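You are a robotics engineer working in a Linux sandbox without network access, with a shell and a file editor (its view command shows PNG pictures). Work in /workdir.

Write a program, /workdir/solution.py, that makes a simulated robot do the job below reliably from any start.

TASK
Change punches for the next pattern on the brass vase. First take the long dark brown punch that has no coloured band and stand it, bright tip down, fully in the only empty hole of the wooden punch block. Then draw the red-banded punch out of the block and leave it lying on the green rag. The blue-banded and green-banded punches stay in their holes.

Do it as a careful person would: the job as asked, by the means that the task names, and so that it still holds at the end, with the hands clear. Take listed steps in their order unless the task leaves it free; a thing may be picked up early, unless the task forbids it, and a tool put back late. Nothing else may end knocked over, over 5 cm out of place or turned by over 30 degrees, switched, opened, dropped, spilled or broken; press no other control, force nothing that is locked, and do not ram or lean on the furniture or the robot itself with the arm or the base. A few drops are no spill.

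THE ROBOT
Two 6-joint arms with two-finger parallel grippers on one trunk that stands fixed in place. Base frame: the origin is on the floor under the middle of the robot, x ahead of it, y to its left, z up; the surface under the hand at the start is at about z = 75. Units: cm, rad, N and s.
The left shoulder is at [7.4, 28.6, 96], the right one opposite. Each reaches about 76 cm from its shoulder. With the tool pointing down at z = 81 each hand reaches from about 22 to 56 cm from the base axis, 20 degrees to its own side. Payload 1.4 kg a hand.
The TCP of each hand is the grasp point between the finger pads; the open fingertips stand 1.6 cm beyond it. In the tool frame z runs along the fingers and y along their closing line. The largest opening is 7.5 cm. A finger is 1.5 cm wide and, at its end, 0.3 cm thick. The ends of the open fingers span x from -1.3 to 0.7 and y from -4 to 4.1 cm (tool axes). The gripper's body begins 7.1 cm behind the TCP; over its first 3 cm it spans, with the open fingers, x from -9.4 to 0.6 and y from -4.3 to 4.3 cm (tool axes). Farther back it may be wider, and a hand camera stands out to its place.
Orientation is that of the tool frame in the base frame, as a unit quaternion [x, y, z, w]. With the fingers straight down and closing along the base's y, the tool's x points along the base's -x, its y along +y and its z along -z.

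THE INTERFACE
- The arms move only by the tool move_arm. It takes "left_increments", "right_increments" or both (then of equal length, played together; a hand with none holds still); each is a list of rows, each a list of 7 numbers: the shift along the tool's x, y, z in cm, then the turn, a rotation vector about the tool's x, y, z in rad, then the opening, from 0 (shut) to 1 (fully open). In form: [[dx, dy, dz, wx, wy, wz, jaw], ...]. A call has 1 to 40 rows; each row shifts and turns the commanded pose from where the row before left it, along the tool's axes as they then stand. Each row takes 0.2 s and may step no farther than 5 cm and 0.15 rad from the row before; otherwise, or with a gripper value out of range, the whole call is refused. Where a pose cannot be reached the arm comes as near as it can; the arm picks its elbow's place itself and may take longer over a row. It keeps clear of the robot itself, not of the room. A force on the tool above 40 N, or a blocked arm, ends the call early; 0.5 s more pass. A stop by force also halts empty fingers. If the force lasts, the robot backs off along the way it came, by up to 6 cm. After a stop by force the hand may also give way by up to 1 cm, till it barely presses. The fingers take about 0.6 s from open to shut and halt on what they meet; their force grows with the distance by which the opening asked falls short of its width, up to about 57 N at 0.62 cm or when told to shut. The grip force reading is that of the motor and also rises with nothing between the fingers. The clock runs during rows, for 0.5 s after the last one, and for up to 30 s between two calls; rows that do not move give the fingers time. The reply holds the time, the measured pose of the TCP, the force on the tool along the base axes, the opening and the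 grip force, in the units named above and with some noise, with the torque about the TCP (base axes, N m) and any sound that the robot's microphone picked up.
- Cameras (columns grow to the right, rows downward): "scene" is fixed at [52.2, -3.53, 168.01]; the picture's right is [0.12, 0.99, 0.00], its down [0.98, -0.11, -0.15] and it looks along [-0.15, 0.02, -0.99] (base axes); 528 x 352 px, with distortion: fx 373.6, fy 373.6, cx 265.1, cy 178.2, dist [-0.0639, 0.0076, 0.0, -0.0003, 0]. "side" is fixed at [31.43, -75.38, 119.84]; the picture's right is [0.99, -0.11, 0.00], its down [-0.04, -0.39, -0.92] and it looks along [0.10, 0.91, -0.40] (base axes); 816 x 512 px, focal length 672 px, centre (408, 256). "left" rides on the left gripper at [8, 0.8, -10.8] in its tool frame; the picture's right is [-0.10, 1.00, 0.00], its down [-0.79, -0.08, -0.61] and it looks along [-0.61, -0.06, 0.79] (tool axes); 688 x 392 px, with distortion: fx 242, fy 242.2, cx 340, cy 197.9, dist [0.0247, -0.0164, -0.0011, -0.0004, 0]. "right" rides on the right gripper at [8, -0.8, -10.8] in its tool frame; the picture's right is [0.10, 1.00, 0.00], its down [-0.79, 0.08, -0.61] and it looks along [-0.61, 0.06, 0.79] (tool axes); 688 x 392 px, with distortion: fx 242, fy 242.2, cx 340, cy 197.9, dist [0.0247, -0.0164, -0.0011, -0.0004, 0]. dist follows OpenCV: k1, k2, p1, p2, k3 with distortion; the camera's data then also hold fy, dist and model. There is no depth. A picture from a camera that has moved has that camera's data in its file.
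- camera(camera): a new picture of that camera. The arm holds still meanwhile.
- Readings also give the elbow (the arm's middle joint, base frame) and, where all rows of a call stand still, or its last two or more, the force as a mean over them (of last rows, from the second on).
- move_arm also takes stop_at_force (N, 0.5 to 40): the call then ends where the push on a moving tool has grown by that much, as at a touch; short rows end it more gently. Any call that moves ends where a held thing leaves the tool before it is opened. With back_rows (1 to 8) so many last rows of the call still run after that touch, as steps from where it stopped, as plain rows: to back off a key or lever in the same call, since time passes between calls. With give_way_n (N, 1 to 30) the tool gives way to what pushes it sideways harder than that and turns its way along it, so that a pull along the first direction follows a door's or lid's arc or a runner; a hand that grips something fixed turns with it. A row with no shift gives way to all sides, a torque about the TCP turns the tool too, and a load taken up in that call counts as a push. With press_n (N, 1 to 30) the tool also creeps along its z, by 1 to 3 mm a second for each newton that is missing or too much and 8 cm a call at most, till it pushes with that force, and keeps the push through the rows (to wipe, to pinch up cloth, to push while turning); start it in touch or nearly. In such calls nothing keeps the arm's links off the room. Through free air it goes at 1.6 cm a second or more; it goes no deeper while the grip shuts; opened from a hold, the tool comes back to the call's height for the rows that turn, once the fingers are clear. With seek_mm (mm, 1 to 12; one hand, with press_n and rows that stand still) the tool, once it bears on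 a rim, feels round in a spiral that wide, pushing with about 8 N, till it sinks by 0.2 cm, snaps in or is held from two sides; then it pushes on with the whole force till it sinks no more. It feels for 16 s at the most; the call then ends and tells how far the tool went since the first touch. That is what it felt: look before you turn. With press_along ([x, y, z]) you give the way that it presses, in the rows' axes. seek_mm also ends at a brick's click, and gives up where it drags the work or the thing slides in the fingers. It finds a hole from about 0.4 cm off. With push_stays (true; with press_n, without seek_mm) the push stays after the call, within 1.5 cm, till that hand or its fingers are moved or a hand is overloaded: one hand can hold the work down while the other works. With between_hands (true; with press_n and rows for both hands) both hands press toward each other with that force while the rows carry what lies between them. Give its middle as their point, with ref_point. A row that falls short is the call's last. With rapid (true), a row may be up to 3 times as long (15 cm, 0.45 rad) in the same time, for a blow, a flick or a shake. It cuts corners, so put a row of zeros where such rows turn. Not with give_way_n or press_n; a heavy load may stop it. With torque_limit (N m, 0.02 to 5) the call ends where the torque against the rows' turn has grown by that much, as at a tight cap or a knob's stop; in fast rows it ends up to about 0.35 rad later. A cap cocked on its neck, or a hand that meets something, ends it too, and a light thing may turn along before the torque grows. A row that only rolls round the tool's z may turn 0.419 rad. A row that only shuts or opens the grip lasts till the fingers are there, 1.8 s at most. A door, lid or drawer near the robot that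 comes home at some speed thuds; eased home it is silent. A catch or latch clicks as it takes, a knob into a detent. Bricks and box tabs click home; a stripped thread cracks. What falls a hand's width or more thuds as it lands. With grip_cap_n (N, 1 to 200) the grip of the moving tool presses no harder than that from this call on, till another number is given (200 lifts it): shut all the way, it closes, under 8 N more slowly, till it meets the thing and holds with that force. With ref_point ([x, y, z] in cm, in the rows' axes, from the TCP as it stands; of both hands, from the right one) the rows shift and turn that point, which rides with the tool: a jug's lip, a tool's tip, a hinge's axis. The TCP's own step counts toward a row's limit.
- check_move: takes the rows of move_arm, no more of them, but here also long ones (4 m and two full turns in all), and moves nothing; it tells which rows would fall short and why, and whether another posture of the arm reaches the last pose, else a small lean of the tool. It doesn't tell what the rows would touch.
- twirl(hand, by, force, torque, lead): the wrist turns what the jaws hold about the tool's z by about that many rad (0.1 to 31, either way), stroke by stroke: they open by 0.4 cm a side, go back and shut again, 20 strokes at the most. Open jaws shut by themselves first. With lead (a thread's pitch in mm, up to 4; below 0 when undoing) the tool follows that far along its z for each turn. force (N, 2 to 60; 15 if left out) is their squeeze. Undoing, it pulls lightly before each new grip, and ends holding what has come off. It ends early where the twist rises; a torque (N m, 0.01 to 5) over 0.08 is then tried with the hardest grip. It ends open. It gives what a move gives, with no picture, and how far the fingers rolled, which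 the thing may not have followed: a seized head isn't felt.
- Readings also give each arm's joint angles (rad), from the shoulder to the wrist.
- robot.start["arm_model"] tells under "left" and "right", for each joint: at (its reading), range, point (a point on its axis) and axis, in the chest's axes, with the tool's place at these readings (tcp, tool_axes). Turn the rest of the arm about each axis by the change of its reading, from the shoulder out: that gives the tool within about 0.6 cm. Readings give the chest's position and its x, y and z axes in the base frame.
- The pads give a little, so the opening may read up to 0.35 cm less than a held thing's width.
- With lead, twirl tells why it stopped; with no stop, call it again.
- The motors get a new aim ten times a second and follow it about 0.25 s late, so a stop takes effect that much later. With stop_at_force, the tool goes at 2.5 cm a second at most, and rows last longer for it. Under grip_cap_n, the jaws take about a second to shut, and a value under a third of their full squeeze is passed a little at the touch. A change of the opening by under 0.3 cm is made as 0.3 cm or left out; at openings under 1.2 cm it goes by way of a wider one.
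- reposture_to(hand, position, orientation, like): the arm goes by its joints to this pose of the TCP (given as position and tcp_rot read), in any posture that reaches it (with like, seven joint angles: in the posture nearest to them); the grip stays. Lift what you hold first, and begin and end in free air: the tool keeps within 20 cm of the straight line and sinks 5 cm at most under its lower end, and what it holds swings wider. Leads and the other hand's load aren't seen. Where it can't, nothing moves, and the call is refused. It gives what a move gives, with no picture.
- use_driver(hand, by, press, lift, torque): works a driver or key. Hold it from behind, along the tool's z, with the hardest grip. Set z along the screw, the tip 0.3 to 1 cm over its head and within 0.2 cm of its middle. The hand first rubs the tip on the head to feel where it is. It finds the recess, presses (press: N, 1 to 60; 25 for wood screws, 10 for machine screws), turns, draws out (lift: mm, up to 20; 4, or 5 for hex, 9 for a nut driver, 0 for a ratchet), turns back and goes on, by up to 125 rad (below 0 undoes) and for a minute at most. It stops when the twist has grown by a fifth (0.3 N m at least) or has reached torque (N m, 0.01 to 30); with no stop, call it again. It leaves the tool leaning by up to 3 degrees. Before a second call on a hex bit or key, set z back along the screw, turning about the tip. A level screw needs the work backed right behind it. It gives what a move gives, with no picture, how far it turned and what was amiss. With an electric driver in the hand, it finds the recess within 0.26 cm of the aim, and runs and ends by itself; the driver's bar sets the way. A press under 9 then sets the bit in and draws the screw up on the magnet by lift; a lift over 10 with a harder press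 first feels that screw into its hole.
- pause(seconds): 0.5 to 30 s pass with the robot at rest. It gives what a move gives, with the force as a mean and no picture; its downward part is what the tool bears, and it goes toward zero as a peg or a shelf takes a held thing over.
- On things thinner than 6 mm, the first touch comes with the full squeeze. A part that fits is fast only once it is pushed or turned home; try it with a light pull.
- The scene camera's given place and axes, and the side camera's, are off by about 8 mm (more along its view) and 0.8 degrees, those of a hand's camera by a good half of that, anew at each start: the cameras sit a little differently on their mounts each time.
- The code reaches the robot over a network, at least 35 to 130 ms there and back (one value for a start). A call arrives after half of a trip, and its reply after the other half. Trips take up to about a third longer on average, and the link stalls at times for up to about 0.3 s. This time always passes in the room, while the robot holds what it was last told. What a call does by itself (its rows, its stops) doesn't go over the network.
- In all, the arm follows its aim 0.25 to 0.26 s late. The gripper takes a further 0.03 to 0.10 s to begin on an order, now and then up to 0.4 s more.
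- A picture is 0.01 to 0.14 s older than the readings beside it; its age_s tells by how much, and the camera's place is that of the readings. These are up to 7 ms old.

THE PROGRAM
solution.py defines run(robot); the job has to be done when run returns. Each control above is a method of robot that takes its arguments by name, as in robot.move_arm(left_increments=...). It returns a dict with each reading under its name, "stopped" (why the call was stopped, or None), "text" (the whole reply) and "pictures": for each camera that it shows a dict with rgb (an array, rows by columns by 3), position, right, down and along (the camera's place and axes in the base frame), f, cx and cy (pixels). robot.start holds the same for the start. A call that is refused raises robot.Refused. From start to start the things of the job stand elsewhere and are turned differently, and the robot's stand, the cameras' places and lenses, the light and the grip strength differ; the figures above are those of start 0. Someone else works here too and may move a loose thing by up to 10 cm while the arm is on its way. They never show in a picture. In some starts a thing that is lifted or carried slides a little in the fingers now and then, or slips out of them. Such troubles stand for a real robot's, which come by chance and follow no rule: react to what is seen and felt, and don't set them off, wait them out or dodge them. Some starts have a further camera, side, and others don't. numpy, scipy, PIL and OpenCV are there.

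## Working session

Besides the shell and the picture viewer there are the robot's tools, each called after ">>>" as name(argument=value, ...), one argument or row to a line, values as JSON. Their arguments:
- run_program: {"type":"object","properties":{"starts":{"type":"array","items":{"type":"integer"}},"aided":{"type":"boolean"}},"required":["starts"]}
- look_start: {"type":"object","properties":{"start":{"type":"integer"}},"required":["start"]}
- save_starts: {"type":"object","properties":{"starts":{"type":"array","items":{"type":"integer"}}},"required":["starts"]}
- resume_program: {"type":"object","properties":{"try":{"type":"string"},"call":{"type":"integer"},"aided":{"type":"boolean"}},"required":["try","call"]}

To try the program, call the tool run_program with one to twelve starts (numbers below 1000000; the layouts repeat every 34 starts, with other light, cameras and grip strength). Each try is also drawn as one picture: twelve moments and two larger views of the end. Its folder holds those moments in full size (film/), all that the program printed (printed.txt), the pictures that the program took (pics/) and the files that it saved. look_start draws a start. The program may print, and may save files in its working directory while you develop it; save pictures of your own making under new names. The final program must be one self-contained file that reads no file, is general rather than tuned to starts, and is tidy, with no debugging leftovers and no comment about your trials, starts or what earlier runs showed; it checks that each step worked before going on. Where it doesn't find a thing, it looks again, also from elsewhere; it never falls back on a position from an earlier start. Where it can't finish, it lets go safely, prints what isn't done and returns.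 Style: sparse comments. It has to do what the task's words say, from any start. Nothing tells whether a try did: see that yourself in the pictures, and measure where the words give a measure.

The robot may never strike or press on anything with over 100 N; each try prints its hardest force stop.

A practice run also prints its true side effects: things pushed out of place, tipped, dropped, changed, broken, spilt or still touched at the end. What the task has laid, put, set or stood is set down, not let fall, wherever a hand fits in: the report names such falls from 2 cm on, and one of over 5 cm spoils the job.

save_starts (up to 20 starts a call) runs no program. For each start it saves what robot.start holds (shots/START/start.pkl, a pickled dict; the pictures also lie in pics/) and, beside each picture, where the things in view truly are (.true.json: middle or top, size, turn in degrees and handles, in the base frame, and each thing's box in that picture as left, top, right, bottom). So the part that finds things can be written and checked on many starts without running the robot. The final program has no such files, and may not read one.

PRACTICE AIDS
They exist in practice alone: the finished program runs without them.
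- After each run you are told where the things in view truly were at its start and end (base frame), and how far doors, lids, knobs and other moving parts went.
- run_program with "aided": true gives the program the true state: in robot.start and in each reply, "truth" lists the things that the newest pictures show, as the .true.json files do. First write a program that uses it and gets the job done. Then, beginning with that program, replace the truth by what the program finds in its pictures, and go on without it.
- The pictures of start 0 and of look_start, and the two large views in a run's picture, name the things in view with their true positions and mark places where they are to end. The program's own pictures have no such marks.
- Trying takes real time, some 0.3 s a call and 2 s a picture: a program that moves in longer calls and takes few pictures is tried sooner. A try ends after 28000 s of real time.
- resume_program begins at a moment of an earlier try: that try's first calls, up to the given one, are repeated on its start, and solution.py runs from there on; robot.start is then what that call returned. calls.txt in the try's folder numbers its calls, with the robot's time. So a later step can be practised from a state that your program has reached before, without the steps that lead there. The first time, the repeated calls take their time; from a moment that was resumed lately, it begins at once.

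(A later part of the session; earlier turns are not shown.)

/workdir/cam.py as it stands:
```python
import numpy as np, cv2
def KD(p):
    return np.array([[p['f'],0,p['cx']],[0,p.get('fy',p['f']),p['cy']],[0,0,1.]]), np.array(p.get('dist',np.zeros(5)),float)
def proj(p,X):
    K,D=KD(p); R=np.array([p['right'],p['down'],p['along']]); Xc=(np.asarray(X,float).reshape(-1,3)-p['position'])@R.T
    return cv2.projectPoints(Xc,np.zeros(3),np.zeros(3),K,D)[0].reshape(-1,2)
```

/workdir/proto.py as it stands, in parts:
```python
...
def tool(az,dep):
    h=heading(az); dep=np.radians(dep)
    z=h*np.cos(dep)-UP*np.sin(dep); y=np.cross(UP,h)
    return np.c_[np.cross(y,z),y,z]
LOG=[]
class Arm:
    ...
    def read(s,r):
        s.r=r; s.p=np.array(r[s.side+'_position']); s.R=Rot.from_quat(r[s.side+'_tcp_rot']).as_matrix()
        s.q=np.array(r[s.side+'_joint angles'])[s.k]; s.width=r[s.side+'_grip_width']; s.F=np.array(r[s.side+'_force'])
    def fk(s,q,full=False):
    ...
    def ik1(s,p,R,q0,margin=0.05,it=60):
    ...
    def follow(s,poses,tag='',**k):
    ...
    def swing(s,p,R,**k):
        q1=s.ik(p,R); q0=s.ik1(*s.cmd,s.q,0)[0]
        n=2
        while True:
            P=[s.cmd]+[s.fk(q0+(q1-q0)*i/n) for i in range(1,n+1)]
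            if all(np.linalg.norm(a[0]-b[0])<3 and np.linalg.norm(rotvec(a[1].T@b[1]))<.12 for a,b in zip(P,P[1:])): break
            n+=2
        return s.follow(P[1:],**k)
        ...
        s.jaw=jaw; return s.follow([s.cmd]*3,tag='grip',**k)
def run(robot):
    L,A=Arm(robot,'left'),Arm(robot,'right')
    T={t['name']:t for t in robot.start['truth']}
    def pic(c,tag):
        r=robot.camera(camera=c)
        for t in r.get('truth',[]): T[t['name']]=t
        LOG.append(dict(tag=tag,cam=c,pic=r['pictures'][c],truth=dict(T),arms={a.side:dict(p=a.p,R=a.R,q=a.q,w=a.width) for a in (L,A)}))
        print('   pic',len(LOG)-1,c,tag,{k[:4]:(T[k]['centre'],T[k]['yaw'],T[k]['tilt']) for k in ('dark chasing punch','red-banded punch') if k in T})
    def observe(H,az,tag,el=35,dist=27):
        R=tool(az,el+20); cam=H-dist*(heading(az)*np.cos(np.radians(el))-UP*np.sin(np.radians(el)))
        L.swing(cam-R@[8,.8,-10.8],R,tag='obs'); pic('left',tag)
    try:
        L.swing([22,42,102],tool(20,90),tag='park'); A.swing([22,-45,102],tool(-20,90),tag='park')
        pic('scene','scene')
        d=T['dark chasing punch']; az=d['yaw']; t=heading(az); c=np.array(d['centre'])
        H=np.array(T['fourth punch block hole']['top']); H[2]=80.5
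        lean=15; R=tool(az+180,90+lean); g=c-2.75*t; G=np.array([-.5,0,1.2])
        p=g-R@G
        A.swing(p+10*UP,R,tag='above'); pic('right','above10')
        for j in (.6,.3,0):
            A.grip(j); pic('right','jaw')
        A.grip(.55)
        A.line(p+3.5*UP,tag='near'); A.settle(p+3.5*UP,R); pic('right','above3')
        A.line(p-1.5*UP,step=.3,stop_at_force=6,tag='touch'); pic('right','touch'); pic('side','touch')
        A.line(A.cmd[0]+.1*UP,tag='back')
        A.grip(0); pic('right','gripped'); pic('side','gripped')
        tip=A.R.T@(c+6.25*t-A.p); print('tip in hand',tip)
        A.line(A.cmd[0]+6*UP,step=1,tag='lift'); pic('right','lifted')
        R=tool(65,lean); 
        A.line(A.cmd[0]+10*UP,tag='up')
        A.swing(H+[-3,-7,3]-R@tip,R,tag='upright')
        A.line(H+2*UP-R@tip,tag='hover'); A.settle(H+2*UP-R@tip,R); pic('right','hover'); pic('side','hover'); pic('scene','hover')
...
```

```bash
cd /workdir; sed -e "s/{'dark.*//" runs/003_start14/printed.txt | cut -c1-170 | grep -v '^   pic' | head -42; ls runs/003_start14
cat > mont.py <<'E'
import pickle,sys,numpy as np,cv2
from PIL import Image
def montage(ims,cols,w,labels=None,out='m0.png'):
    h=max(int(im.shape[0]*w/im.shape[1]) for im in ims); rows=-(-len(ims)//cols)
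    W=np.zeros((rows*h,cols*w,3),np.uint8)
    for i,im in enumerate(ims):
        r=cv2.resize(im,(w,int(im.shape[0]*w/im.shape[1])),interpolation=cv2.INTER_AREA if w<im.shape[1] else cv2.INTER_CUBIC)
        if labels: cv2.putText(r,labels[i],(4,14),0,.45,(255,255,0),1)
        W[i//cols*h:i//cols*h+r.shape[0],i%cols*w:i%cols*w+w]=r
    Image.fromarray(W).save(out)
if __name__=='__main__':
    L=pickle.load(open(sys.argv[1]+'/log.pkl','rb')); ix=list(map(int,sys.argv[4:]))
    montage([L[i]['pic']['rgb'] for i in ix],int(sys.argv[2]),int(sys.argv[3]),[f"{i} {L[i]['cam']} {L[i]['tag']}" for i in ix])
E
python3 mont.py runs/003_start14 3 600 1 4 5 6 7 8 9 14 15 16 26 28 30
```

```text
l park t 3.4 [ 22.07  42.04 102.06] err [0.07 0.04 0.06] [ 0.15 -0.2  -0.08] F [3.  0.8 2. ] w 7.5 0.1 None
r park t 4.8 [ 21.98 -45.02 101.63] err [-0.02 -0.02 -0.37] [0.2  0.43 0.77] F [ 2.1 -1.4 -2. ] w 7.5 0.1 None
r above t 8.6 [ 49.08 -20.53  87.26] err [-0.07 -0.18  0.37] [-0.29 -0.42 -0.01] F [-11.8   0.4  -0.4] w 7.5 0.1 None
r grip t 10.1 [ 49.19 -20.55  87.3 ] err [ 0.04 -0.2   0.41] [-0.09 -0.56  0.06] F [-5.  -1.4 -0.6] w 4.5 0.0 None
r grip t 11.5 [ 49.19 -20.5   87.3 ] err [ 0.04 -0.15  0.41] [-0.09 -0.56  0.06] F [-4.8 -0.8 -0.8] w 2.3 0.0 None
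r grip t 13.0 [ 49.22 -20.48  87.3 ] err [ 0.07 -0.13  0.41] [-0.25 -0.6   0.13] F [-5.   0.   0.3] w 0.0 43.7 None
r grip t 15.0 [ 49.23 -20.55  87.33] err [ 0.08 -0.2   0.44] [-0.16 -0.64 -0.04] F [ 0.5 -0.4  0.6] w 4.1 0.1 None
r near t 16.4 [ 49.39 -20.53  81.1 ] err [ 0.24 -0.18  0.71] [-0.09 -0.96 -0.08] F [-1.4 -0.1  2.7] w 4.1 0.0 None
r settle t 17.2 [ 49.17 -20.43  80.51] err [ 0.21 -0.22  0.69] [-0.09 -0.96 -0.08] F [-0.1  0.   2.3] w 4.1 0.0 None
r settle t 17.9 [ 49.21 -20.34  80.45] err [ 0.27 -0.19  0.73] [-0.09 -0.98  0.08] F [-1.4 -0.7  2.3] w 4.1 0.0 None
r touch t 19.4 [ 49.03 -20.39  79.42] err [-0.12 -0.04  4.03] [-0.23 -0.33  0.  ] F [-6.5 -0.6  0.5] w 4.1 0.2 stopped in row 4 (right hand): the force on the tool change
    ['t: 19.4', "right joints allow a turn about the tool's z of: [0.873, -3.316]", "stopped in row 4 (right hand): the force on the tool changed by as much as was asked;
r back t 20.3 [ 49.04 -20.43  79.45] err [ 0.01 -0.04 -0.07] [0. 0. 0.] F [-1.5 -0.2 -1.3] w 4.1 0.0 None
r grip t 21.7 [ 49.05 -20.41  79.46] err [ 0.02 -0.02 -0.06] [0. 0. 0.] F [0.1 0.3 0.1] w 0.0 31.8 None
tip in hand [7.57 0.1  5.97]
r lift t 23.6 [ 48.86 -20.4   84.9 ] err [-0.17 -0.01 -0.62] [ 0.07  0.52 -0.01] F [ 6.9  0.4 -1.6] w 0.0 31.7 None
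r up t 25.3 [ 48.78 -20.55  93.56] err [-0.25 -0.16 -1.96] [ 0.08  0.39 -0.28] F [-0.4 -0.2 -1.8] w 0.0 31.9 None
r upright t 44.0 [45.66 -5.27 90.66] err [ 0.18  0.02 -1.7 ] [-0.19  0.33 -0.73] F [ 1.1 -0.2 -0.7] w 0.0 31.5 None
r hover t 45.3 [48.32  1.61 90.63] err [-0.16 -0.1  -0.73] [ 0.15 -1.42  0.07] F [-5.  -2.5  2.6] w 0.0 32.0 None
r settle t 46.1 [48.46  1.68 90.74] err [-0.15 -0.11 -1.21] [-0.07 -1.07  0.09] F [-2.6 -1.5  0.3] w 0.0 32.2 None
r settle t 46.9 [48.51  1.71 90.76] err [-0.11 -0.1  -1.68] [-0.25 -0.61  0.11] F [-1.2 -1.1 -1.4] w 0.0 31.5 None
r settle t 47.7 [48.41  1.67 90.77] err [-0.19 -0.14 -2.15] [-0.52 -0.19  0.16] F [ 0.4  0.4 -3.4] w 0.0 31.5 None
l grip t 49.5 [ 21.98  41.91 102.03] err [-0.02 -0.09  0.03] [ 0.25 -0.07 -0.19] F [-0.7  0.2  0. ] w 0.0 41.5 None
l obs t 53.2 [45.08 13.52 91.69] err [-0.23  0.17 -0.04] [0.47 0.24 0.14] F [-4.2  2.  -0.2] w 0.0 42.0 None
l obs t 55.1 [41.95 10.   91.31] err [ 0.09  0.08 -0.42] [ 0.28  0.48 -0.25] F [ 5.7 -0.7  1.3] w 0.0 41.7 None
l obs t 56.9 [40.46  5.29 91.7 ] err [-0.13  0.07 -0.03] [-0.27 -0.08 -0.26] F [-4.9  6.1 -1.9] w 0.0 41.8 None
true err [ 1.9 23.2]
r fix t 58.6 [50.21  8.8  92.53] err [ -0.29 -16.21  -0.39] [ 0.67 -1.71 -0.37] F [ -8.  -14.9   2.1] w 0.0 31.9 None
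r settle t 59.3 [50.22  8.79 92.54] err [ -0.36 -29.07   1.02] [ 0.73 -1.67 -0.45] F [ -6.7 -11.5   1. ] w 0.0 31.5 None
r settle t 60.1 [50.22  8.79 92.54] err [ -0.43 -41.94   2.44] [ 0.73 -1.67 -0.45] F [ -6.3 -12.4   1.7] w 0.0 32.3 None
r settle t 60.9 [50.23  8.8  92.54] err [ -0.5  -54.79   3.86] [ 0.7  -1.8  -0.55] F [ -6.1 -12.5   1. ] w 0.0 32.3 None
true err [ 1.9 23.2]
r fix t 61.7 [50.23  8.8  92.54] err [ -2.4  -77.99   3.86] [ 0.7  -1.8  -0.55] F [ -5.4 -12.1   1.8] w 0.0 31.6 None
r settle t 62.5 [50.23  8.8  92.54] err [ -3.92 -96.55   3.86] [ 0.7  -1.8  -0.55] F [ -4.7 -12.1   0.8] w 0.0 31.5 None
r settle t 63.3 [50.24  8.81 92.54] err [  -5.43 -115.1     3.86] [ 0.7  -1.8  -0.55] F [ -4.9 -12.    0.9] w 0.0 32.5 None
r settle t 64.0 [50.24  8.81 92.54] err [  -6.94 -133.65    3.86] [ 0.7  -1.8  -0.55] F [ -5.3 -12.6   1.5] w 0.0 31.5 None
r enter t 65.7 [50.26  9.15 92.48] err [  -6.92 -133.31    7.3 ] [ 1.78 -2.31  0.07] F [-2.4 -3.1  1.1] w 0.0 31.5 stopped in row 5 (right hand): the force on the tool ch
    ['t: 65.7', "right joints allow a turn about the tool's z of: [2.094, -1.92]", "stopped in row 5 (right hand): the force on the tool changed by as much as was asked (
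r seat t 69.2 [50.29  9.08 89.28] err [ 0.03 -0.07  0.8 ] [ 0.06 -0.28 -0.31] F [-0.8  0.   1.9] w 0.0 32.0 None
r grip t 70.7 [50.29  9.08 89.23] err [ 0.03 -0.07  0.75] [ 0.01 -0.21 -0.27] F [-0.3 -0.4  2.1] w 3.0 0.0 None
r away t 71.9 [47.71  4.05 89.41] err [-0.1   0.15 -0.62] [-0.84  1.26 -0.42] F [ 6.8  3.6 -3.3] w 3.0 0.0 None
l park t 76.7 [ 18.91  42.35 103.68] err [-3.09  0.35  1.68] [ 4.04 -0.45  6.73] F [ 1.8 -0.3  0.2] w 0.0 41.9 None
calls.txt
film
film.png
log.pkl
pics
printed.txt
solution.py
```

View /workdir/m0.png

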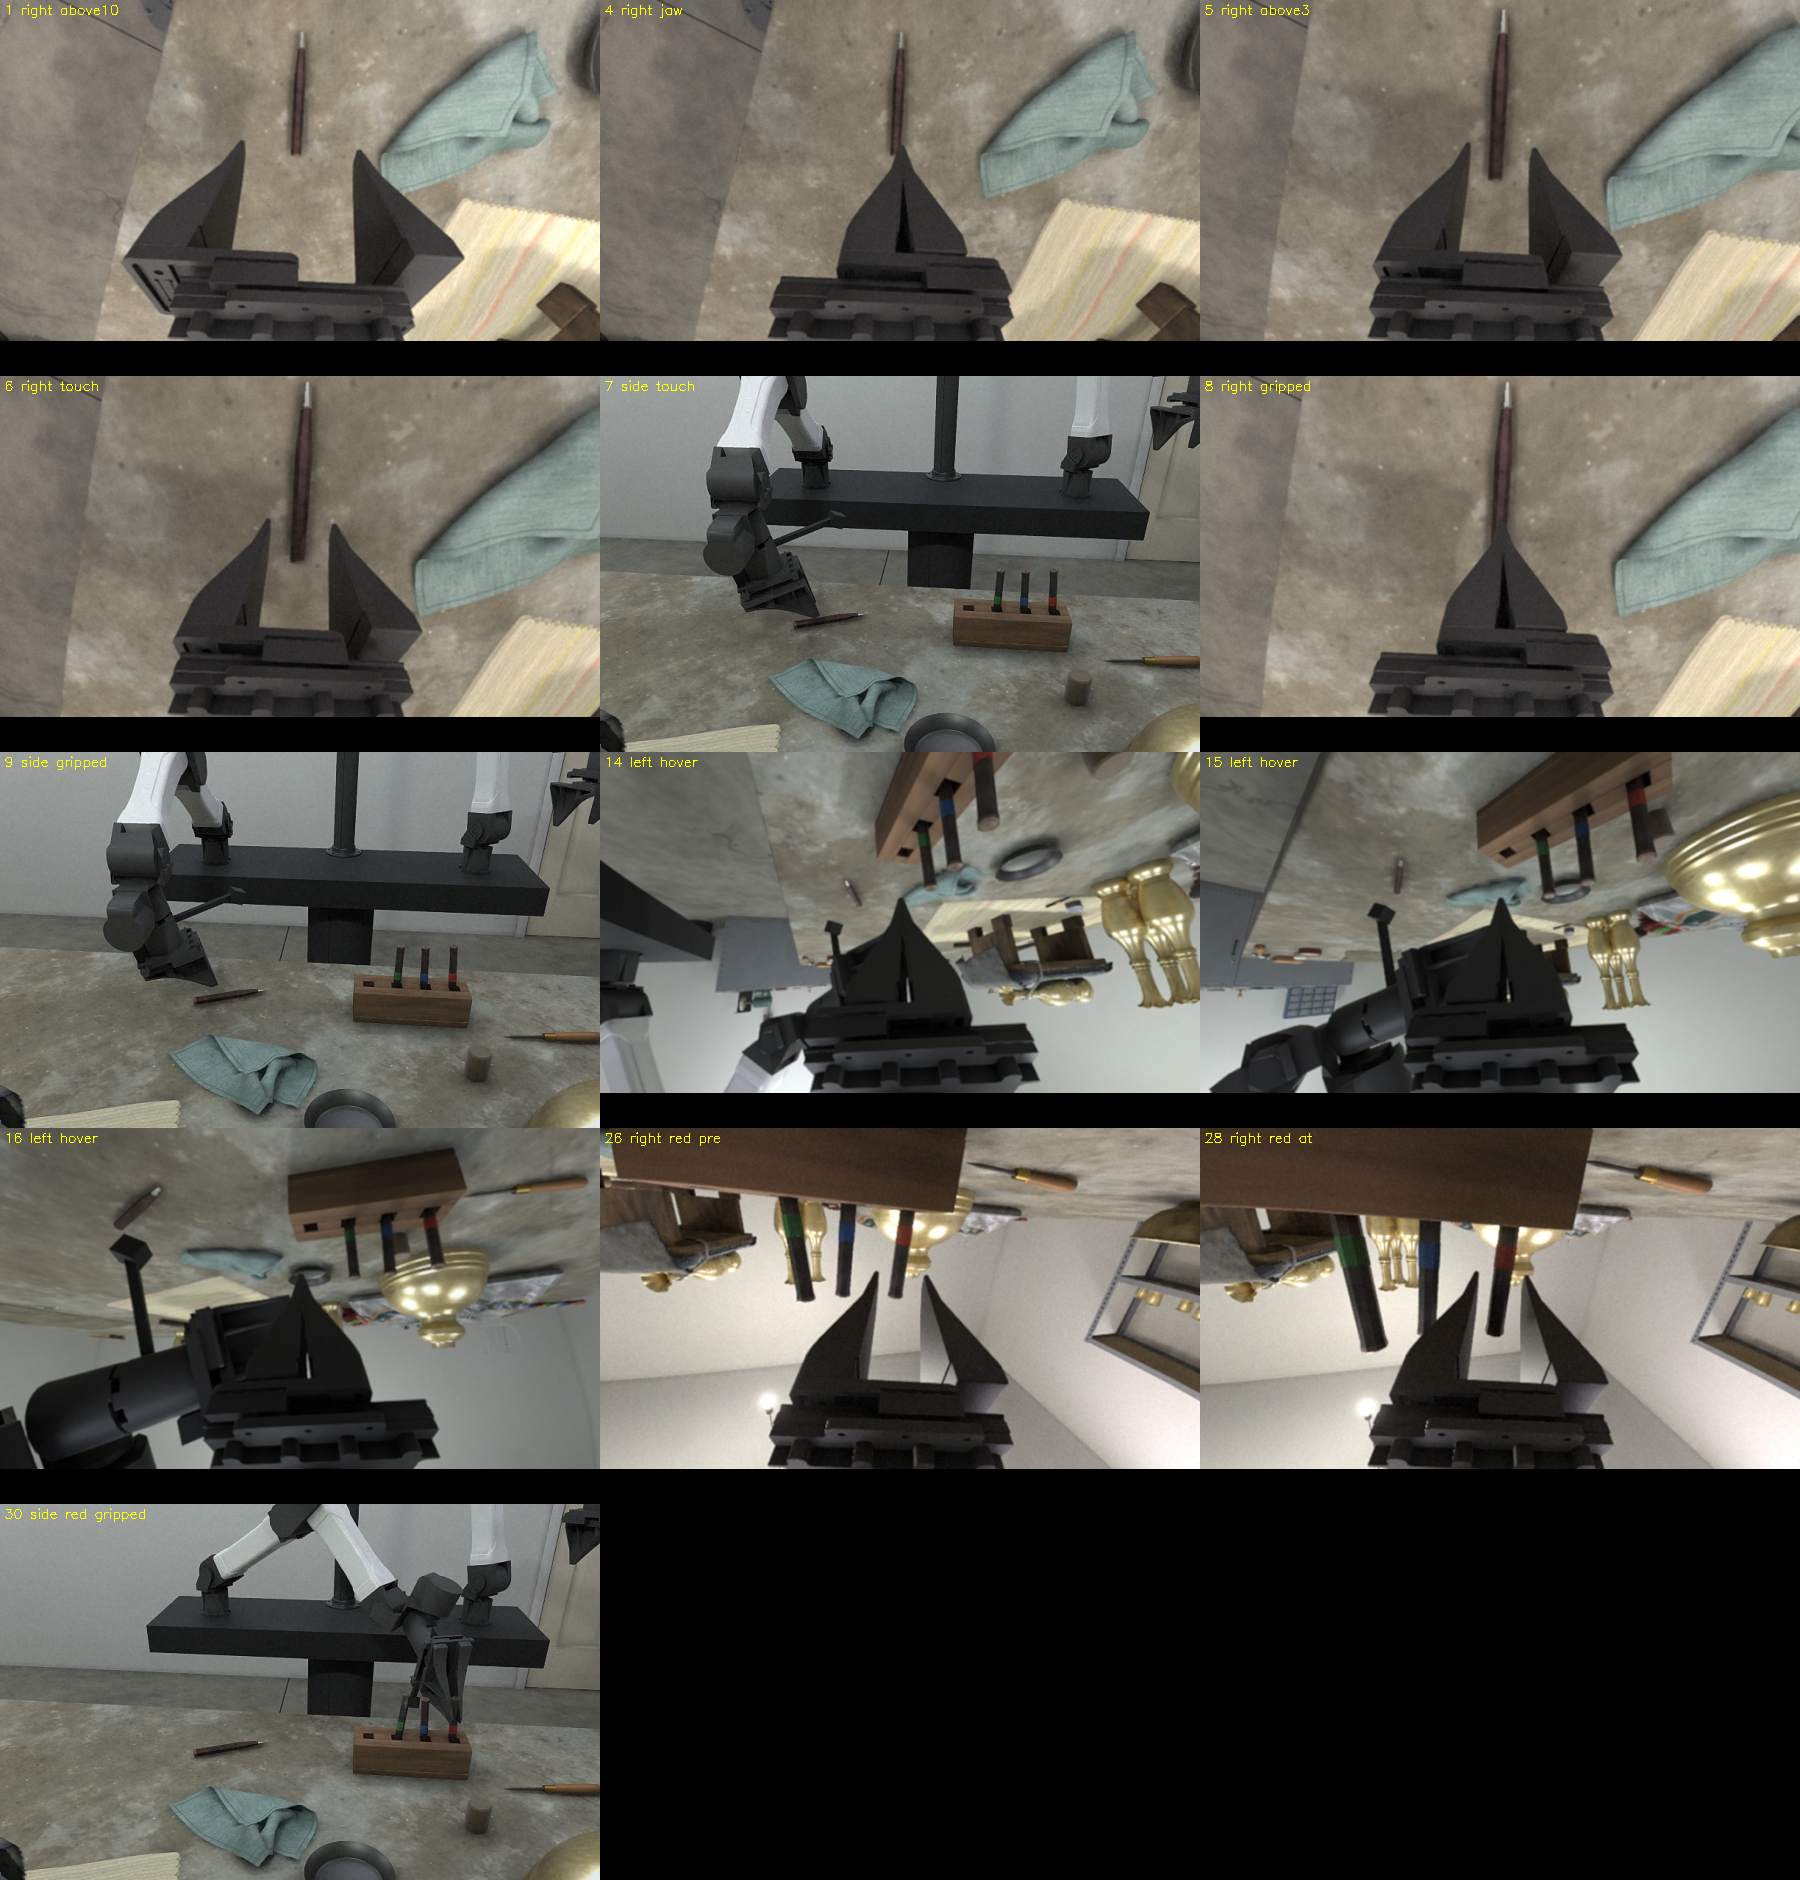

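```bash
cd /workdir; sed -n 22,32p runs/003_start14/calls.txt | tr '\n' ';'; python3 - <<'E'
s=open('proto.py').read()
head=s[:s.index('def run(robot):')]
open('solution.py','w').write(head+'''
def run(robot):
    import io,contextlib
    L,A=Arm(robot,'left'),Arm(robot,'right')
    L.swing([25,42,102],tool(20,90),tag='park')
    print([l for l in L.r['text'].split('\\n') if not l.startswith(('left_','right_','chest'))])
    def jmove(q,n,tag):
        global qc
        with contextlib.redirect_stdout(io.StringIO()):
            A.follow([A.fk(qc+(q-qc)*i/n) for i in range(1,n+1)])
        qc=q.copy(); LOG.append((tag,qc,A.q,A.p,A.cmd[0],A.F))
    global qc
    for name,p,R in [('hover',[44,-6,92],tool(65,15)),('pick',[42,-20,82],tool(290,105))]:
        A.swing(p,R,tag='go'); q0=A.ik1(*A.cmd,A.q,0)[0]; qc=q0.copy()
        off=0
        for d in [1]*6+[-1]*12+[1]*12+[-1]*6:
            off+=d*.008
            jmove(q0+off*np.array([1,-1,1,1,1,1]),1,name)
        rng=np.random.default_rng(0)
        for i in range(14):
            jmove(q0+rng.uniform(-.06,.06,6),[1,4,10][i%3],name+'r')
    pickle.dump(LOG,open('log.pkl','wb'))
''')
E
```

```text
22 21.8 s camera;23 21.8 s camera;24 23.6 s move_arm;25 23.7 s camera;26 25.3 s move_arm;27 34.0 s move_arm;28 42.6 s move_arm;29 44.0 s move_arm;30 45.3 s move_arm;31 46.1 s move_arm;32 46.9 s move_arm;
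```

>>> run_program(
  starts=[14,3],
)

```text
start 14: the program crashed; ended at 46 s after 45 calls; force stops 0; side effects: none; picture: runs/004_start14/film.png
truly, at the start (base frame, cm): dark chasing punch middle [48.1, -18.0, 75.6], turned 114.0 degrees; fourth punch block hole top [50.0, 5.2, 76.2], turned -90.0 degrees; red-banded punch middle [49.6, 18.3, 81.9], turned 45.0 degrees; green rag middle [66.6, -10.9, 76.0], its own corners [[72.9, -3.8, 75.2], [75.2, -8.6, 75.9], [64.0, -23.7, 75.4], [69.6, -11.1, 77.3]], 52% lying open; green-banded punch middle [50.0, 9.7, 81.9], turned 147.0 degrees; blue-banded punch middle [50.0, 13.9, 81.9], turned 88.0 degrees; wooden punch block middle [50.0, 12.0, 77.7], turned -90.0 degrees; brown felt dauber middle [64.0, 20.0, 77.1], turned -90.0 degrees; wooden-handled scriber middle [54.6, 33.2, 75.6], turned -87.0 degrees
truly, at the end (base frame, cm): dark chasing punch middle [48.1, -18.0, 75.6], turned 114.0 degrees; fourth punch block hole top [50.0, 5.2, 76.2], turned -90.0 degrees; red-banded punch middle [49.6, 18.3, 81.9], turned 45.0 degrees; green rag middle [66.6, -10.9, 76.0], its own corners [[72.9, -3.8, 75.2], [75.2, -8.6, 75.9], [64.0, -23.7, 75.4], [69.6, -11.1, 77.3]], 52% lying open; green-banded punch middle [50.0, 9.7, 81.9], turned 147.0 degrees; blue-banded punch middle [50.0, 13.9, 81.9], turned 88.0 degrees; wooden punch block middle [50.0, 12.0, 77.7], turned -90.0 degrees; brown felt dauber middle [64.0, 20.0, 77.1], turned -90.0 degrees; dark steel dish middle [76.2, 2.6, 76.1], turned -90.0 degrees; plain brass bowl middle [50.0, 62.0, 78.0], turned -90.0 degrees; wooden-handled scriber middle [54.6, 33.2, 75.6], turned -87.0 degrees
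l park t 3.4 [ 25.03  41.97 101.94] err [ 0.03 -0.03 -0.06] [0.05 0.36 0.04] F [5.4 1.3 3. ] w 7.5 0.1 None
['t: 3.4', "left joints allow a turn about the tool's z of: [1.92, -2.443]"]
r go t 8.0 [44.32 -6.13 92.53] err [ 0.32 -0.13  0.53] [ 0.16 -0.78 -0.48] F [ 0.8 -0.7  2.2] w 7.5 0.0 None
Traceback (most recent call last):
  File "solution.py", line 101, in run
    jmove(q0+rng.uniform(-.06,.06,6),[1,4,10][i%3],name+'r')
    ~~~~~^^^^^^^^^^^^^^^^^^^^^^^^^^^^^^^^^^^^^^^^^^^^^^^^^^^
  File "solution.py", line 90, in jmove
    A.follow([A.fk(qc+(q-qc)*i/n) for i in range(1,n+1)])
    ~~~~~~~~^^^^^^^^^^^^^^^^^^^^^^^^^^^^^^^^^^^^^^^^^^^^^
  File "solution.py", line 56, in follow
    r=s.robot.move_arm(**{s.side+'_increments':rows[i:i+40]},**k); s.read(r)
Refused: row 1 steps farther than a row can; nothing moved

start 3: the program crashed; ended at 47 s after 45 calls; force stops 0; side effects: none; picture: runs/004_start3/film.png
truly, at the start (base frame, cm): dark chasing punch middle [37.2, -24.4, 75.6], turned -21.0 degrees; fourth punch block hole top [45.0, 0.2, 76.2], turned -90.0 degrees; red-banded punch middle [44.6, 13.3, 81.9], turned 45.0 degrees; green rag middle [61.6, -15.9, 76.0], its own corners [[67.9, -8.8, 75.2], [70.2, -13.6, 75.9], [59.0, -28.7, 75.4], [64.6, -16.1, 77.3]], 52% lying open; blue-banded punch middle [45.0, 8.9, 81.9], turned 88.0 degrees; green-banded punch middle [45.0, 4.7, 81.9], turned 147.0 degrees; wooden punch block middle [45.0, 7.0, 77.7], turned -90.0 degrees; wooden-handled scriber middle [49.6, 28.2, 75.6], turned -87.0 degrees; brown felt dauber middle [59.0, 15.0, 77.1], turned -90.0 degrees
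truly, at the end (base frame, cm): dark chasing punch middle [37.2, -24.4, 75.6], turned -21.0 degrees; fourth punch block hole top [45.0, 0.2, 76.2], turned -90.0 degrees; red-banded punch middle [44.6, 13.3, 81.9], turned 45.0 degrees; green rag middle [61.6, -15.9, 76.0], its own corners [[67.9, -8.8, 75.2], [70.2, -13.6, 75.9], [59.0, -28.7, 75.4], [64.6, -16.1, 77.3]], 52% lying open; green-banded punch middle [45.0, 4.7, 81.9], turned 147.0 degrees; blue-banded punch middle [45.0, 8.9, 81.9], turned 88.0 degrees; wooden punch block middle [45.0, 7.0, 77.7], turned -90.0 degrees; brown felt dauber middle [59.0, 15.0, 77.1], turned -90.0 degrees; dark steel dish middle [71.2, -2.4, 76.1], turned -90.0 degrees; plain brass bowl middle [45.0, 57.0, 78.0], turned -90.0 degrees; wooden-handled scriber middle [49.6, 28.2, 75.6], turned -87.0 degrees
l park t 3.4 [ 25.38  42.22 101.87] err [ 0.38  0.22 -0.13] [0.45 0.08 0.04] F [6.1 1.  2.6] w 7.5 0.0 None
['t: 3.4', "left joints allow a turn about the tool's z of: [1.92, -2.443]"]
r go t 7.2 [44.33 -6.25 92.45] err [ 0.33 -0.25  0.45] [-0.02 -0.24 -0.72] F [ 0.6 -0.2  2.5] w 7.5 0.0 None
Traceback (most recent call last):
  File "solution.py", line 101, in run
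    jmove(q0+rng.uniform(-.06,.06,6),[1,4,10][i%3],name+'r')
    ~~~~~^^^^^^^^^^^^^^^^^^^^^^^^^^^^^^^^^^^^^^^^^^^^^^^^^^^
  File "solution.py", line 90, in jmove
    A.follow([A.fk(qc+(q-qc)*i/n) for i in range(1,n+1)])
    ~~~~~~~~^^^^^^^^^^^^^^^^^^^^^^^^^^^^^^^^^^^^^^^^^^^^^
  File "solution.py", line 56, in follow
    r=s.robot.move_arm(**{s.side+'_increments':rows[i:i+40]},**k); s.read(r)
Refused: row 1 steps farther than a row can; nothing moved
```

```bash
cd /workdir; sed -i 's/\[1,4,10\]\[i%3\]/[3,5,12][i%3]/' solution.py
```

```text
(no output)
```

>>> run_program(
  starts=[14,3],
  aided=true,
)

```text
start 14: the program ran to its end; ended at 121 s after 103 calls; force stops 0; side effects: none; picture: runs/005_start14/film.png
truly, at the start (base frame, cm): dark chasing punch middle [48.1, -18.0, 75.6], turned 114.0 degrees; fourth punch block hole top [50.0, 5.2, 76.2], turned -90.0 degrees; red-banded punch middle [49.6, 18.3, 81.9], turned 45.0 degrees; green rag middle [66.6, -10.9, 76.0], its own corners [[72.9, -3.8, 75.2], [75.2, -8.6, 75.9], [64.0, -23.7, 75.4], [69.6, -11.1, 77.3]], 52% lying open; green-banded punch middle [50.0, 9.7, 81.9], turned 147.0 degrees; blue-banded punch middle [50.0, 13.9, 81.9], turned 88.0 degrees; wooden punch block middle [50.0, 12.0, 77.7], turned -90.0 degrees; brown felt dauber middle [64.0, 20.0, 77.1], turned -90.0 degrees; wooden-handled scriber middle [54.6, 33.2, 75.6], turned -87.0 degrees
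truly, at the end (base frame, cm): dark chasing punch middle [48.1, -18.0, 75.6], turned 114.0 degrees; fourth punch block hole top [50.0, 5.2, 76.2], turned -90.0 degrees; red-banded punch middle [49.6, 18.3, 81.9], turned 45.0 degrees; green rag middle [66.6, -10.9, 76.0], its own corners [[72.9, -3.8, 75.2], [75.2, -8.6, 75.9], [64.0, -23.7, 75.4], [69.6, -11.1, 77.3]], 52% lying open; green-banded punch middle [50.0, 9.7, 81.9], turned 147.0 degrees; wooden punch block middle [50.0, 12.0, 77.7], turned -90.0 degrees; blue-banded punch middle [50.0, 13.9, 81.9], turned 88.0 degrees; plain brass bowl middle [50.0, 62.0, 78.0], turned -90.0 degrees; wooden-handled scriber middle [54.6, 33.2, 75.6], turned -87.0 degrees; dark steel dish middle [76.2, 2.6, 76.1], turned -90.0 degrees
l park t 3.4 [ 25.03  41.97 101.94] err [ 0.03 -0.03 -0.06] [0.05 0.36 0.04] F [5.4 1.3 3. ] w 7.5 0.1 None
['t: 3.4', "left joints allow a turn about the tool's z of: [1.92, -2.443]"]
r go t 8.0 [44.32 -6.17 92.52] err [ 0.32 -0.17  0.52] [ 0.01 -0.68 -0.41] F [-1.8 -1.   2.6] w 7.5 0.0 None
r go t 67.3 [ 42.11 -19.8   82.3 ] err [0.11 0.2  0.3 ] [ 0.38 -0.57  0.38] F [ 1.8  0.  -0.4] w 7.5 0.0 None

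start 3: the program ran to its end; ended at 124 s after 103 calls; force stops 0; side effects: none; picture: runs/005_start3/film.png
truly, at the start (base frame, cm): dark chasing punch middle [37.2, -24.4, 75.6], turned -21.0 degrees; fourth punch block hole top [45.0, 0.2, 76.2], turned -90.0 degrees; red-banded punch middle [44.6, 13.3, 81.9], turned 45.0 degrees; green rag middle [61.6, -15.9, 76.0], its own corners [[67.9, -8.8, 75.2], [70.2, -13.6, 75.9], [59.0, -28.7, 75.4], [64.6, -16.1, 77.3]], 52% lying open; blue-banded punch middle [45.0, 8.9, 81.9], turned 88.0 degrees; green-banded punch middle [45.0, 4.7, 81.9], turned 147.0 degrees; wooden punch block middle [45.0, 7.0, 77.7], turned -90.0 degrees; wooden-handled scriber middle [49.6, 28.2, 75.6], turned -87.0 degrees; brown felt dauber middle [59.0, 15.0, 77.1], turned -90.0 degrees
truly, at the end (base frame, cm): dark chasing punch middle [37.2, -24.4, 75.6], turned -21.0 degrees; fourth punch block hole top [45.0, 0.2, 76.2], turned -90.0 degrees; red-banded punch middle [44.6, 13.3, 81.9], turned 45.0 degrees; green rag middle [61.6, -15.9, 76.0], its own corners [[67.9, -8.8, 75.2], [70.2, -13.6, 75.9], [59.0, -28.7, 75.4], [64.6, -16.1, 77.3]], 52% lying open; green-banded punch middle [45.0, 4.7, 81.9], turned 147.0 degrees; wooden punch block middle [45.0, 7.0, 77.7], turned -90.0 degrees; blue-banded punch middle [45.0, 8.9, 81.9], turned 88.0 degrees; dark steel dish middle [71.2, -2.4, 76.1], turned -90.0 degrees; plain brass bowl middle [45.0, 57.0, 78.0], turned -90.0 degrees; wooden-handled scriber middle [49.6, 28.2, 75.6], turned -87.0 degrees; brown felt dauber middle [59.0, 15.0, 77.1], turned -90.0 degrees
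l park t 3.5 [ 25.35  42.23 101.88] err [ 0.35  0.23 -0.12] [ 0.49 -0.15  0.04] F [ 0.8 -1.8 -0.7] w 7.5 0.0 None
['t: 3.5', "left joints allow a turn about the tool's z of: [1.92, -2.443]"]
r go t 7.4 [44.33 -6.29 92.47] err [ 0.33 -0.29  0.47] [ 0.1  -0.25 -0.61] F [0.5 0.  3.1] w 7.5 0.0 None
r go t 68.3 [ 42.05 -19.85  82.24] err [0.05 0.15 0.24] [ 0.33 -0.25  0.43] F [-6.7  0.9 -0.2] w 7.5 0.1 None
```

```bash
cd /workdir; python3 - <<'E'
import pickle,numpy as np
np.set_printoptions(precision=1,suppress=True,linewidth=200)
L=pickle.load(open('runs/005_start14/log.pkl','rb'))
M=pickle.load(open('runs/005_start3/log.pkl','rb'))
f=lambda v:' '.join(f'{x:4.0f}' for x in v)
q0=L[11][1]
for i in list(range(0,30))+list(range(36,46)):
    a,b,c=L[i],M[i],L[50+i]
    print(f(1000*(a[1]-q0)[:1]),'|',f(1000*(a[2]-q0)),'| lag',f(1000*(a[1]-a[2])),'|',f(1000*(b[1]-b[2])),'|',f(1000*(c[1]-c[2])))
E
```

```text
   8 |    4  -11    1    6    8    4 | lag    4    3    7    2   -0    4 |    4    2    3   -1    5    5 |    2    0    7    4   10    6
  16 |   14  -11   12    9   14   13 | lag    2   -5    4    7    2    3 |    9   -6    6    7   11    6 |    5   -8    4    4    5    7
  24 |   20  -12   22   16   17   17 | lag    4  -12    2    8    7    7 |    3  -12    5    6    2    6 |    4  -15    7    1   10    8
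  32 |   28  -19   26   33   29   24 | lag    4  -13    6   -1    3    8 |    5  -10    6    2    4    8 |    3  -10    3    2    4    8
  40 |   39  -30   34   37   36   29 | lag    1  -10    6    3    4   11 |    8  -13    6    5   11    8 |    4  -13    5    5    8   10
  48 |   44  -37   43   44   45   38 | lag    4  -11    5    4    3   10 |    4  -10   -0    8    5    7 |    4  -14    6    4    6    1
  40 |   39  -35   43   39   42   39 | lag    1   -5   -3    1   -2    1 |   -1   -4   -7    0   -2    2 |   -1   -6   -0   -0   -2   -2
  32 |   39  -35   40   40   42   34 | lag   -7    3   -8   -8  -10   -2 |   -3    4  -11   -1   -8   -2 |   -4    0   -6   -3   -5   -8
  24 |   27  -32   29   30   26   31 | lag   -3    8   -5   -6   -2   -7 |   -1    9   -9   -6   -2   -1 |   -6    8   -2   -4   -9  -11
  16 |   20  -21   20   28   22   25 | lag   -4    5   -4  -12   -6   -9 |   -4    6  -13    2  -10   -9 |   -4    9   -8   -0   -7  -10
   8 |   13  -18   12   18   12   13 | lag   -5   10   -4  -10   -4   -5 |   -1    9  -11   -1   -4   -9 |   -3   10   -7   -3   -4   -8
   0 |    7   -9    6    7   10    6 | lag   -7    9   -6   -7  -10   -6 |   -4    6   -5   -6   -7   -4 |   -6   13   -8   -0   -9  -12
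  -8 |   -3    0   -6   -0   -2   -3 | lag   -5    8   -2   -8   -6   -5 |   -1    7   -7  -12   -6   -0 |   -5   12   -4   -3   -8  -13
 -16 |  -12    9   -9   -7   -7   -8 | lag   -4    7   -7   -9   -9   -8 |   -2   10  -10   -4  -10   -8 |   -3    6   -2   -7   -6    0
 -24 |  -19   15  -20  -14  -18  -20 | lag   -5    9   -4  -10   -6   -4 |    0    6  -11    4   -1   -9 |   -7   11    1   -8  -12   -5
 -32 |  -29   28  -32  -22  -30  -27 | lag   -3    4    0  -10   -2   -5 |   -3    5   -7   -3   -2   -3 |   -3   10   -0   -4   -8   -4
 -40 |  -35   31  -35  -33  -32  -29 | lag   -5    9   -5   -7   -8  -11 |   -4   10   -5   -9   -8   -4 |   -4   11   -3   -7   -5   -3
 -48 |  -43   43  -42  -42  -44  -39 | lag   -5    5   -6   -6   -4   -9 |   -3    7   -4   -6   -4   -4 |   -3   12   -4   -3  -10   -4
 -40 |  -40   42  -42  -42  -44  -39 | lag    0   -2    2    2    4   -1 |    1   -1    4   -4    1    4 |    0    4    4   -0   -4    2
 -32 |  -36   42  -34  -40  -34  -34 | lag    4  -10    2    8    2    2 |    6   -9   10    1    7    5 |    6   -4    8   -1    6   10
 -24 |  -26   35  -28  -22  -27  -29 | lag    2  -11    4   -2    3    5 |    7  -15    8   11   11    5 |    5  -10    8   -1    9   11
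 -16 |  -19   28  -23  -15  -23  -27 | lag    3  -12    7   -1    7   11 |    5  -12    4    1    5    7 |    4  -16    9   -4    5    9
  -8 |   -8   15  -11  -10   -7  -16 | lag    0   -7    3    2   -1    8 |    4  -12    6    6    3    3 |    5  -17    8    2   11   10
   0 |   -5   10   -4   -7   -4   -4 | lag    5  -10    4    7    4    4 |    5  -11    9    3    6   10 |    3  -10    2    7    7    9
   8 |    6    3    3    4    3   -1 | lag    2  -11    5    4    5    9 |    6   -9    5    6    3    4 |    6  -16    5   -1   10    8
  16 |   13   -7   12   13   15   10 | lag    3   -9    4    3    1    6 |    5  -13    8    3    8   10 |    5  -14    6    2    7    6
  24 |   21  -12   15   26   19   15 | lag    3  -12    9   -2    5    9 |    6  -12    9   -1    5    7 |    6  -11    2    5    5    5
  32 |   30  -23   24   35   33   25 | lag    2   -9    8   -3   -1    7 |    7  -12   10   -5    8   10 |    7  -12    4    7    7    8
  40 |   37  -30   34   39   38   29 | lag    3  -10    6    1    2   11 |    3   -9    9    0    2    6 |    3  -13    7    1    3    5
  48 |   44  -37   40   53   42   39 | lag    4  -11    8   -5    6    9 |    6  -10   12   -5   10    7 |    5  -11    1    6    8    8
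  16 |   14  -21  -42  -49   38   43 | lag    3   -7  -13   -9   -1    6 |    3  -15   -7   -1    3    3 |    2  -17   -4   -2    4    3
  13 |   11   17   -1   42   35  -51 | lag    2   10    7   10    3   -9 |    2    2    6   12    5   -5 |    0   15   -7   13    3   -6
  43 |   39  -46   24  -35   42    4 | lag    4  -10    4   -4    1    1 |    1   -9    1   -1   -1    4 |    4  -15    6   -4    3    3
 -24 |  -21  -19  -53  -38   21   13 | lag   -3   10   -3   -7   -1    4 |   -2    3  -15    7   -1    4 |  -11   13   -8   -3  -10    2
  14 |   11  -19   59   47   26   17 | lag    3    5    1   11   -4    1 |    3   -1    9    4    1   -2 |    5    8   10    1   -6   -1
  23 |   20  -19  -41   30    7  -23 | lag    3    5   -2   -3   -4   -0 |    3   -1   -9   -5   -5   -3 |    3    5   -7    8   -4   -5
  -2 |   -0   29   43   -5    5  -20 | lag   -2   18    9  -12    3   -2 |    2    2    9   -5    4    0 |   -3   11    5   -2    3   -2
  11 |    6  -11   -2   42  -28    8 | lag    5   -9  -11    5   -5    7 |    8  -14   -5    5   -1    9 |    3  -13   -9    7   -7   -1
 -50 |  -47   29   29  -22   43  -53 | lag   -3   11    6   -9    2   -0 |   -3    6   10   -9    7   -3 |   -3   11    1   -1    6   -6
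 -20 |  -22  -28   -2   28  -27  -53 | lag    3  -14   -4    8   -5   -1 |    7  -11   -0    6   -4   -3 |    7   -6  -18   14   -4    0
```

```bash
cd /workdir; python3 - <<'E'
from cam import *; from kin import *
from PIL import Image
def grid(pic,p,R,ax,box,sc,rng):
    im=(255*(pic['rgb']/255.)**.6).astype(np.uint8)[box[1]:box[3],box[0]:box[2]]; im=cv2.resize(im,None,fx=sc,fy=sc,interpolation=cv2.INTER_CUBIC)
    for a in range(*rng,2):
        for z in range(-24,4,2):
            v=np.zeros(3); v[ax]=a; v[2]=z
            u=(proj(pic,p+R@v)[0]-box[:2]+.5)*sc
            cv2.circle(im,tuple(np.int32(u)),3 if (a%10==0 and z%10==0) else 1,(255,0,0) if a==0 or z==0 else (255,255,0),-1)
    return im
d=pickle.load(open('shots/4/start.pkl','rb'))
a=grid(d['pictures']['side'],np.array(d['right_position']),Rot.from_quat(d['right_tcp_rot']).as_matrix(),0,(130,0,450,260),2.6,(-14,16))
d=pickle.load(open('shots/18/start.pkl','rb'))
p=d['pictures']['side']; c=proj(p,d['left_position'])[0].astype(int); print(c)
b=grid(p,np.array(d['left_position']),Rot.from_quat(d['left_tcp_rot']).as_matrix(),1,(c[0]-130,max(0,c[1]-230),c[0]+130,max(0,c[1]-230)+260),2.6,(-10,12))
Image.fromarray(np.hstack([a,b])).save('m0.png')
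E
```

```text
[538 200]
```

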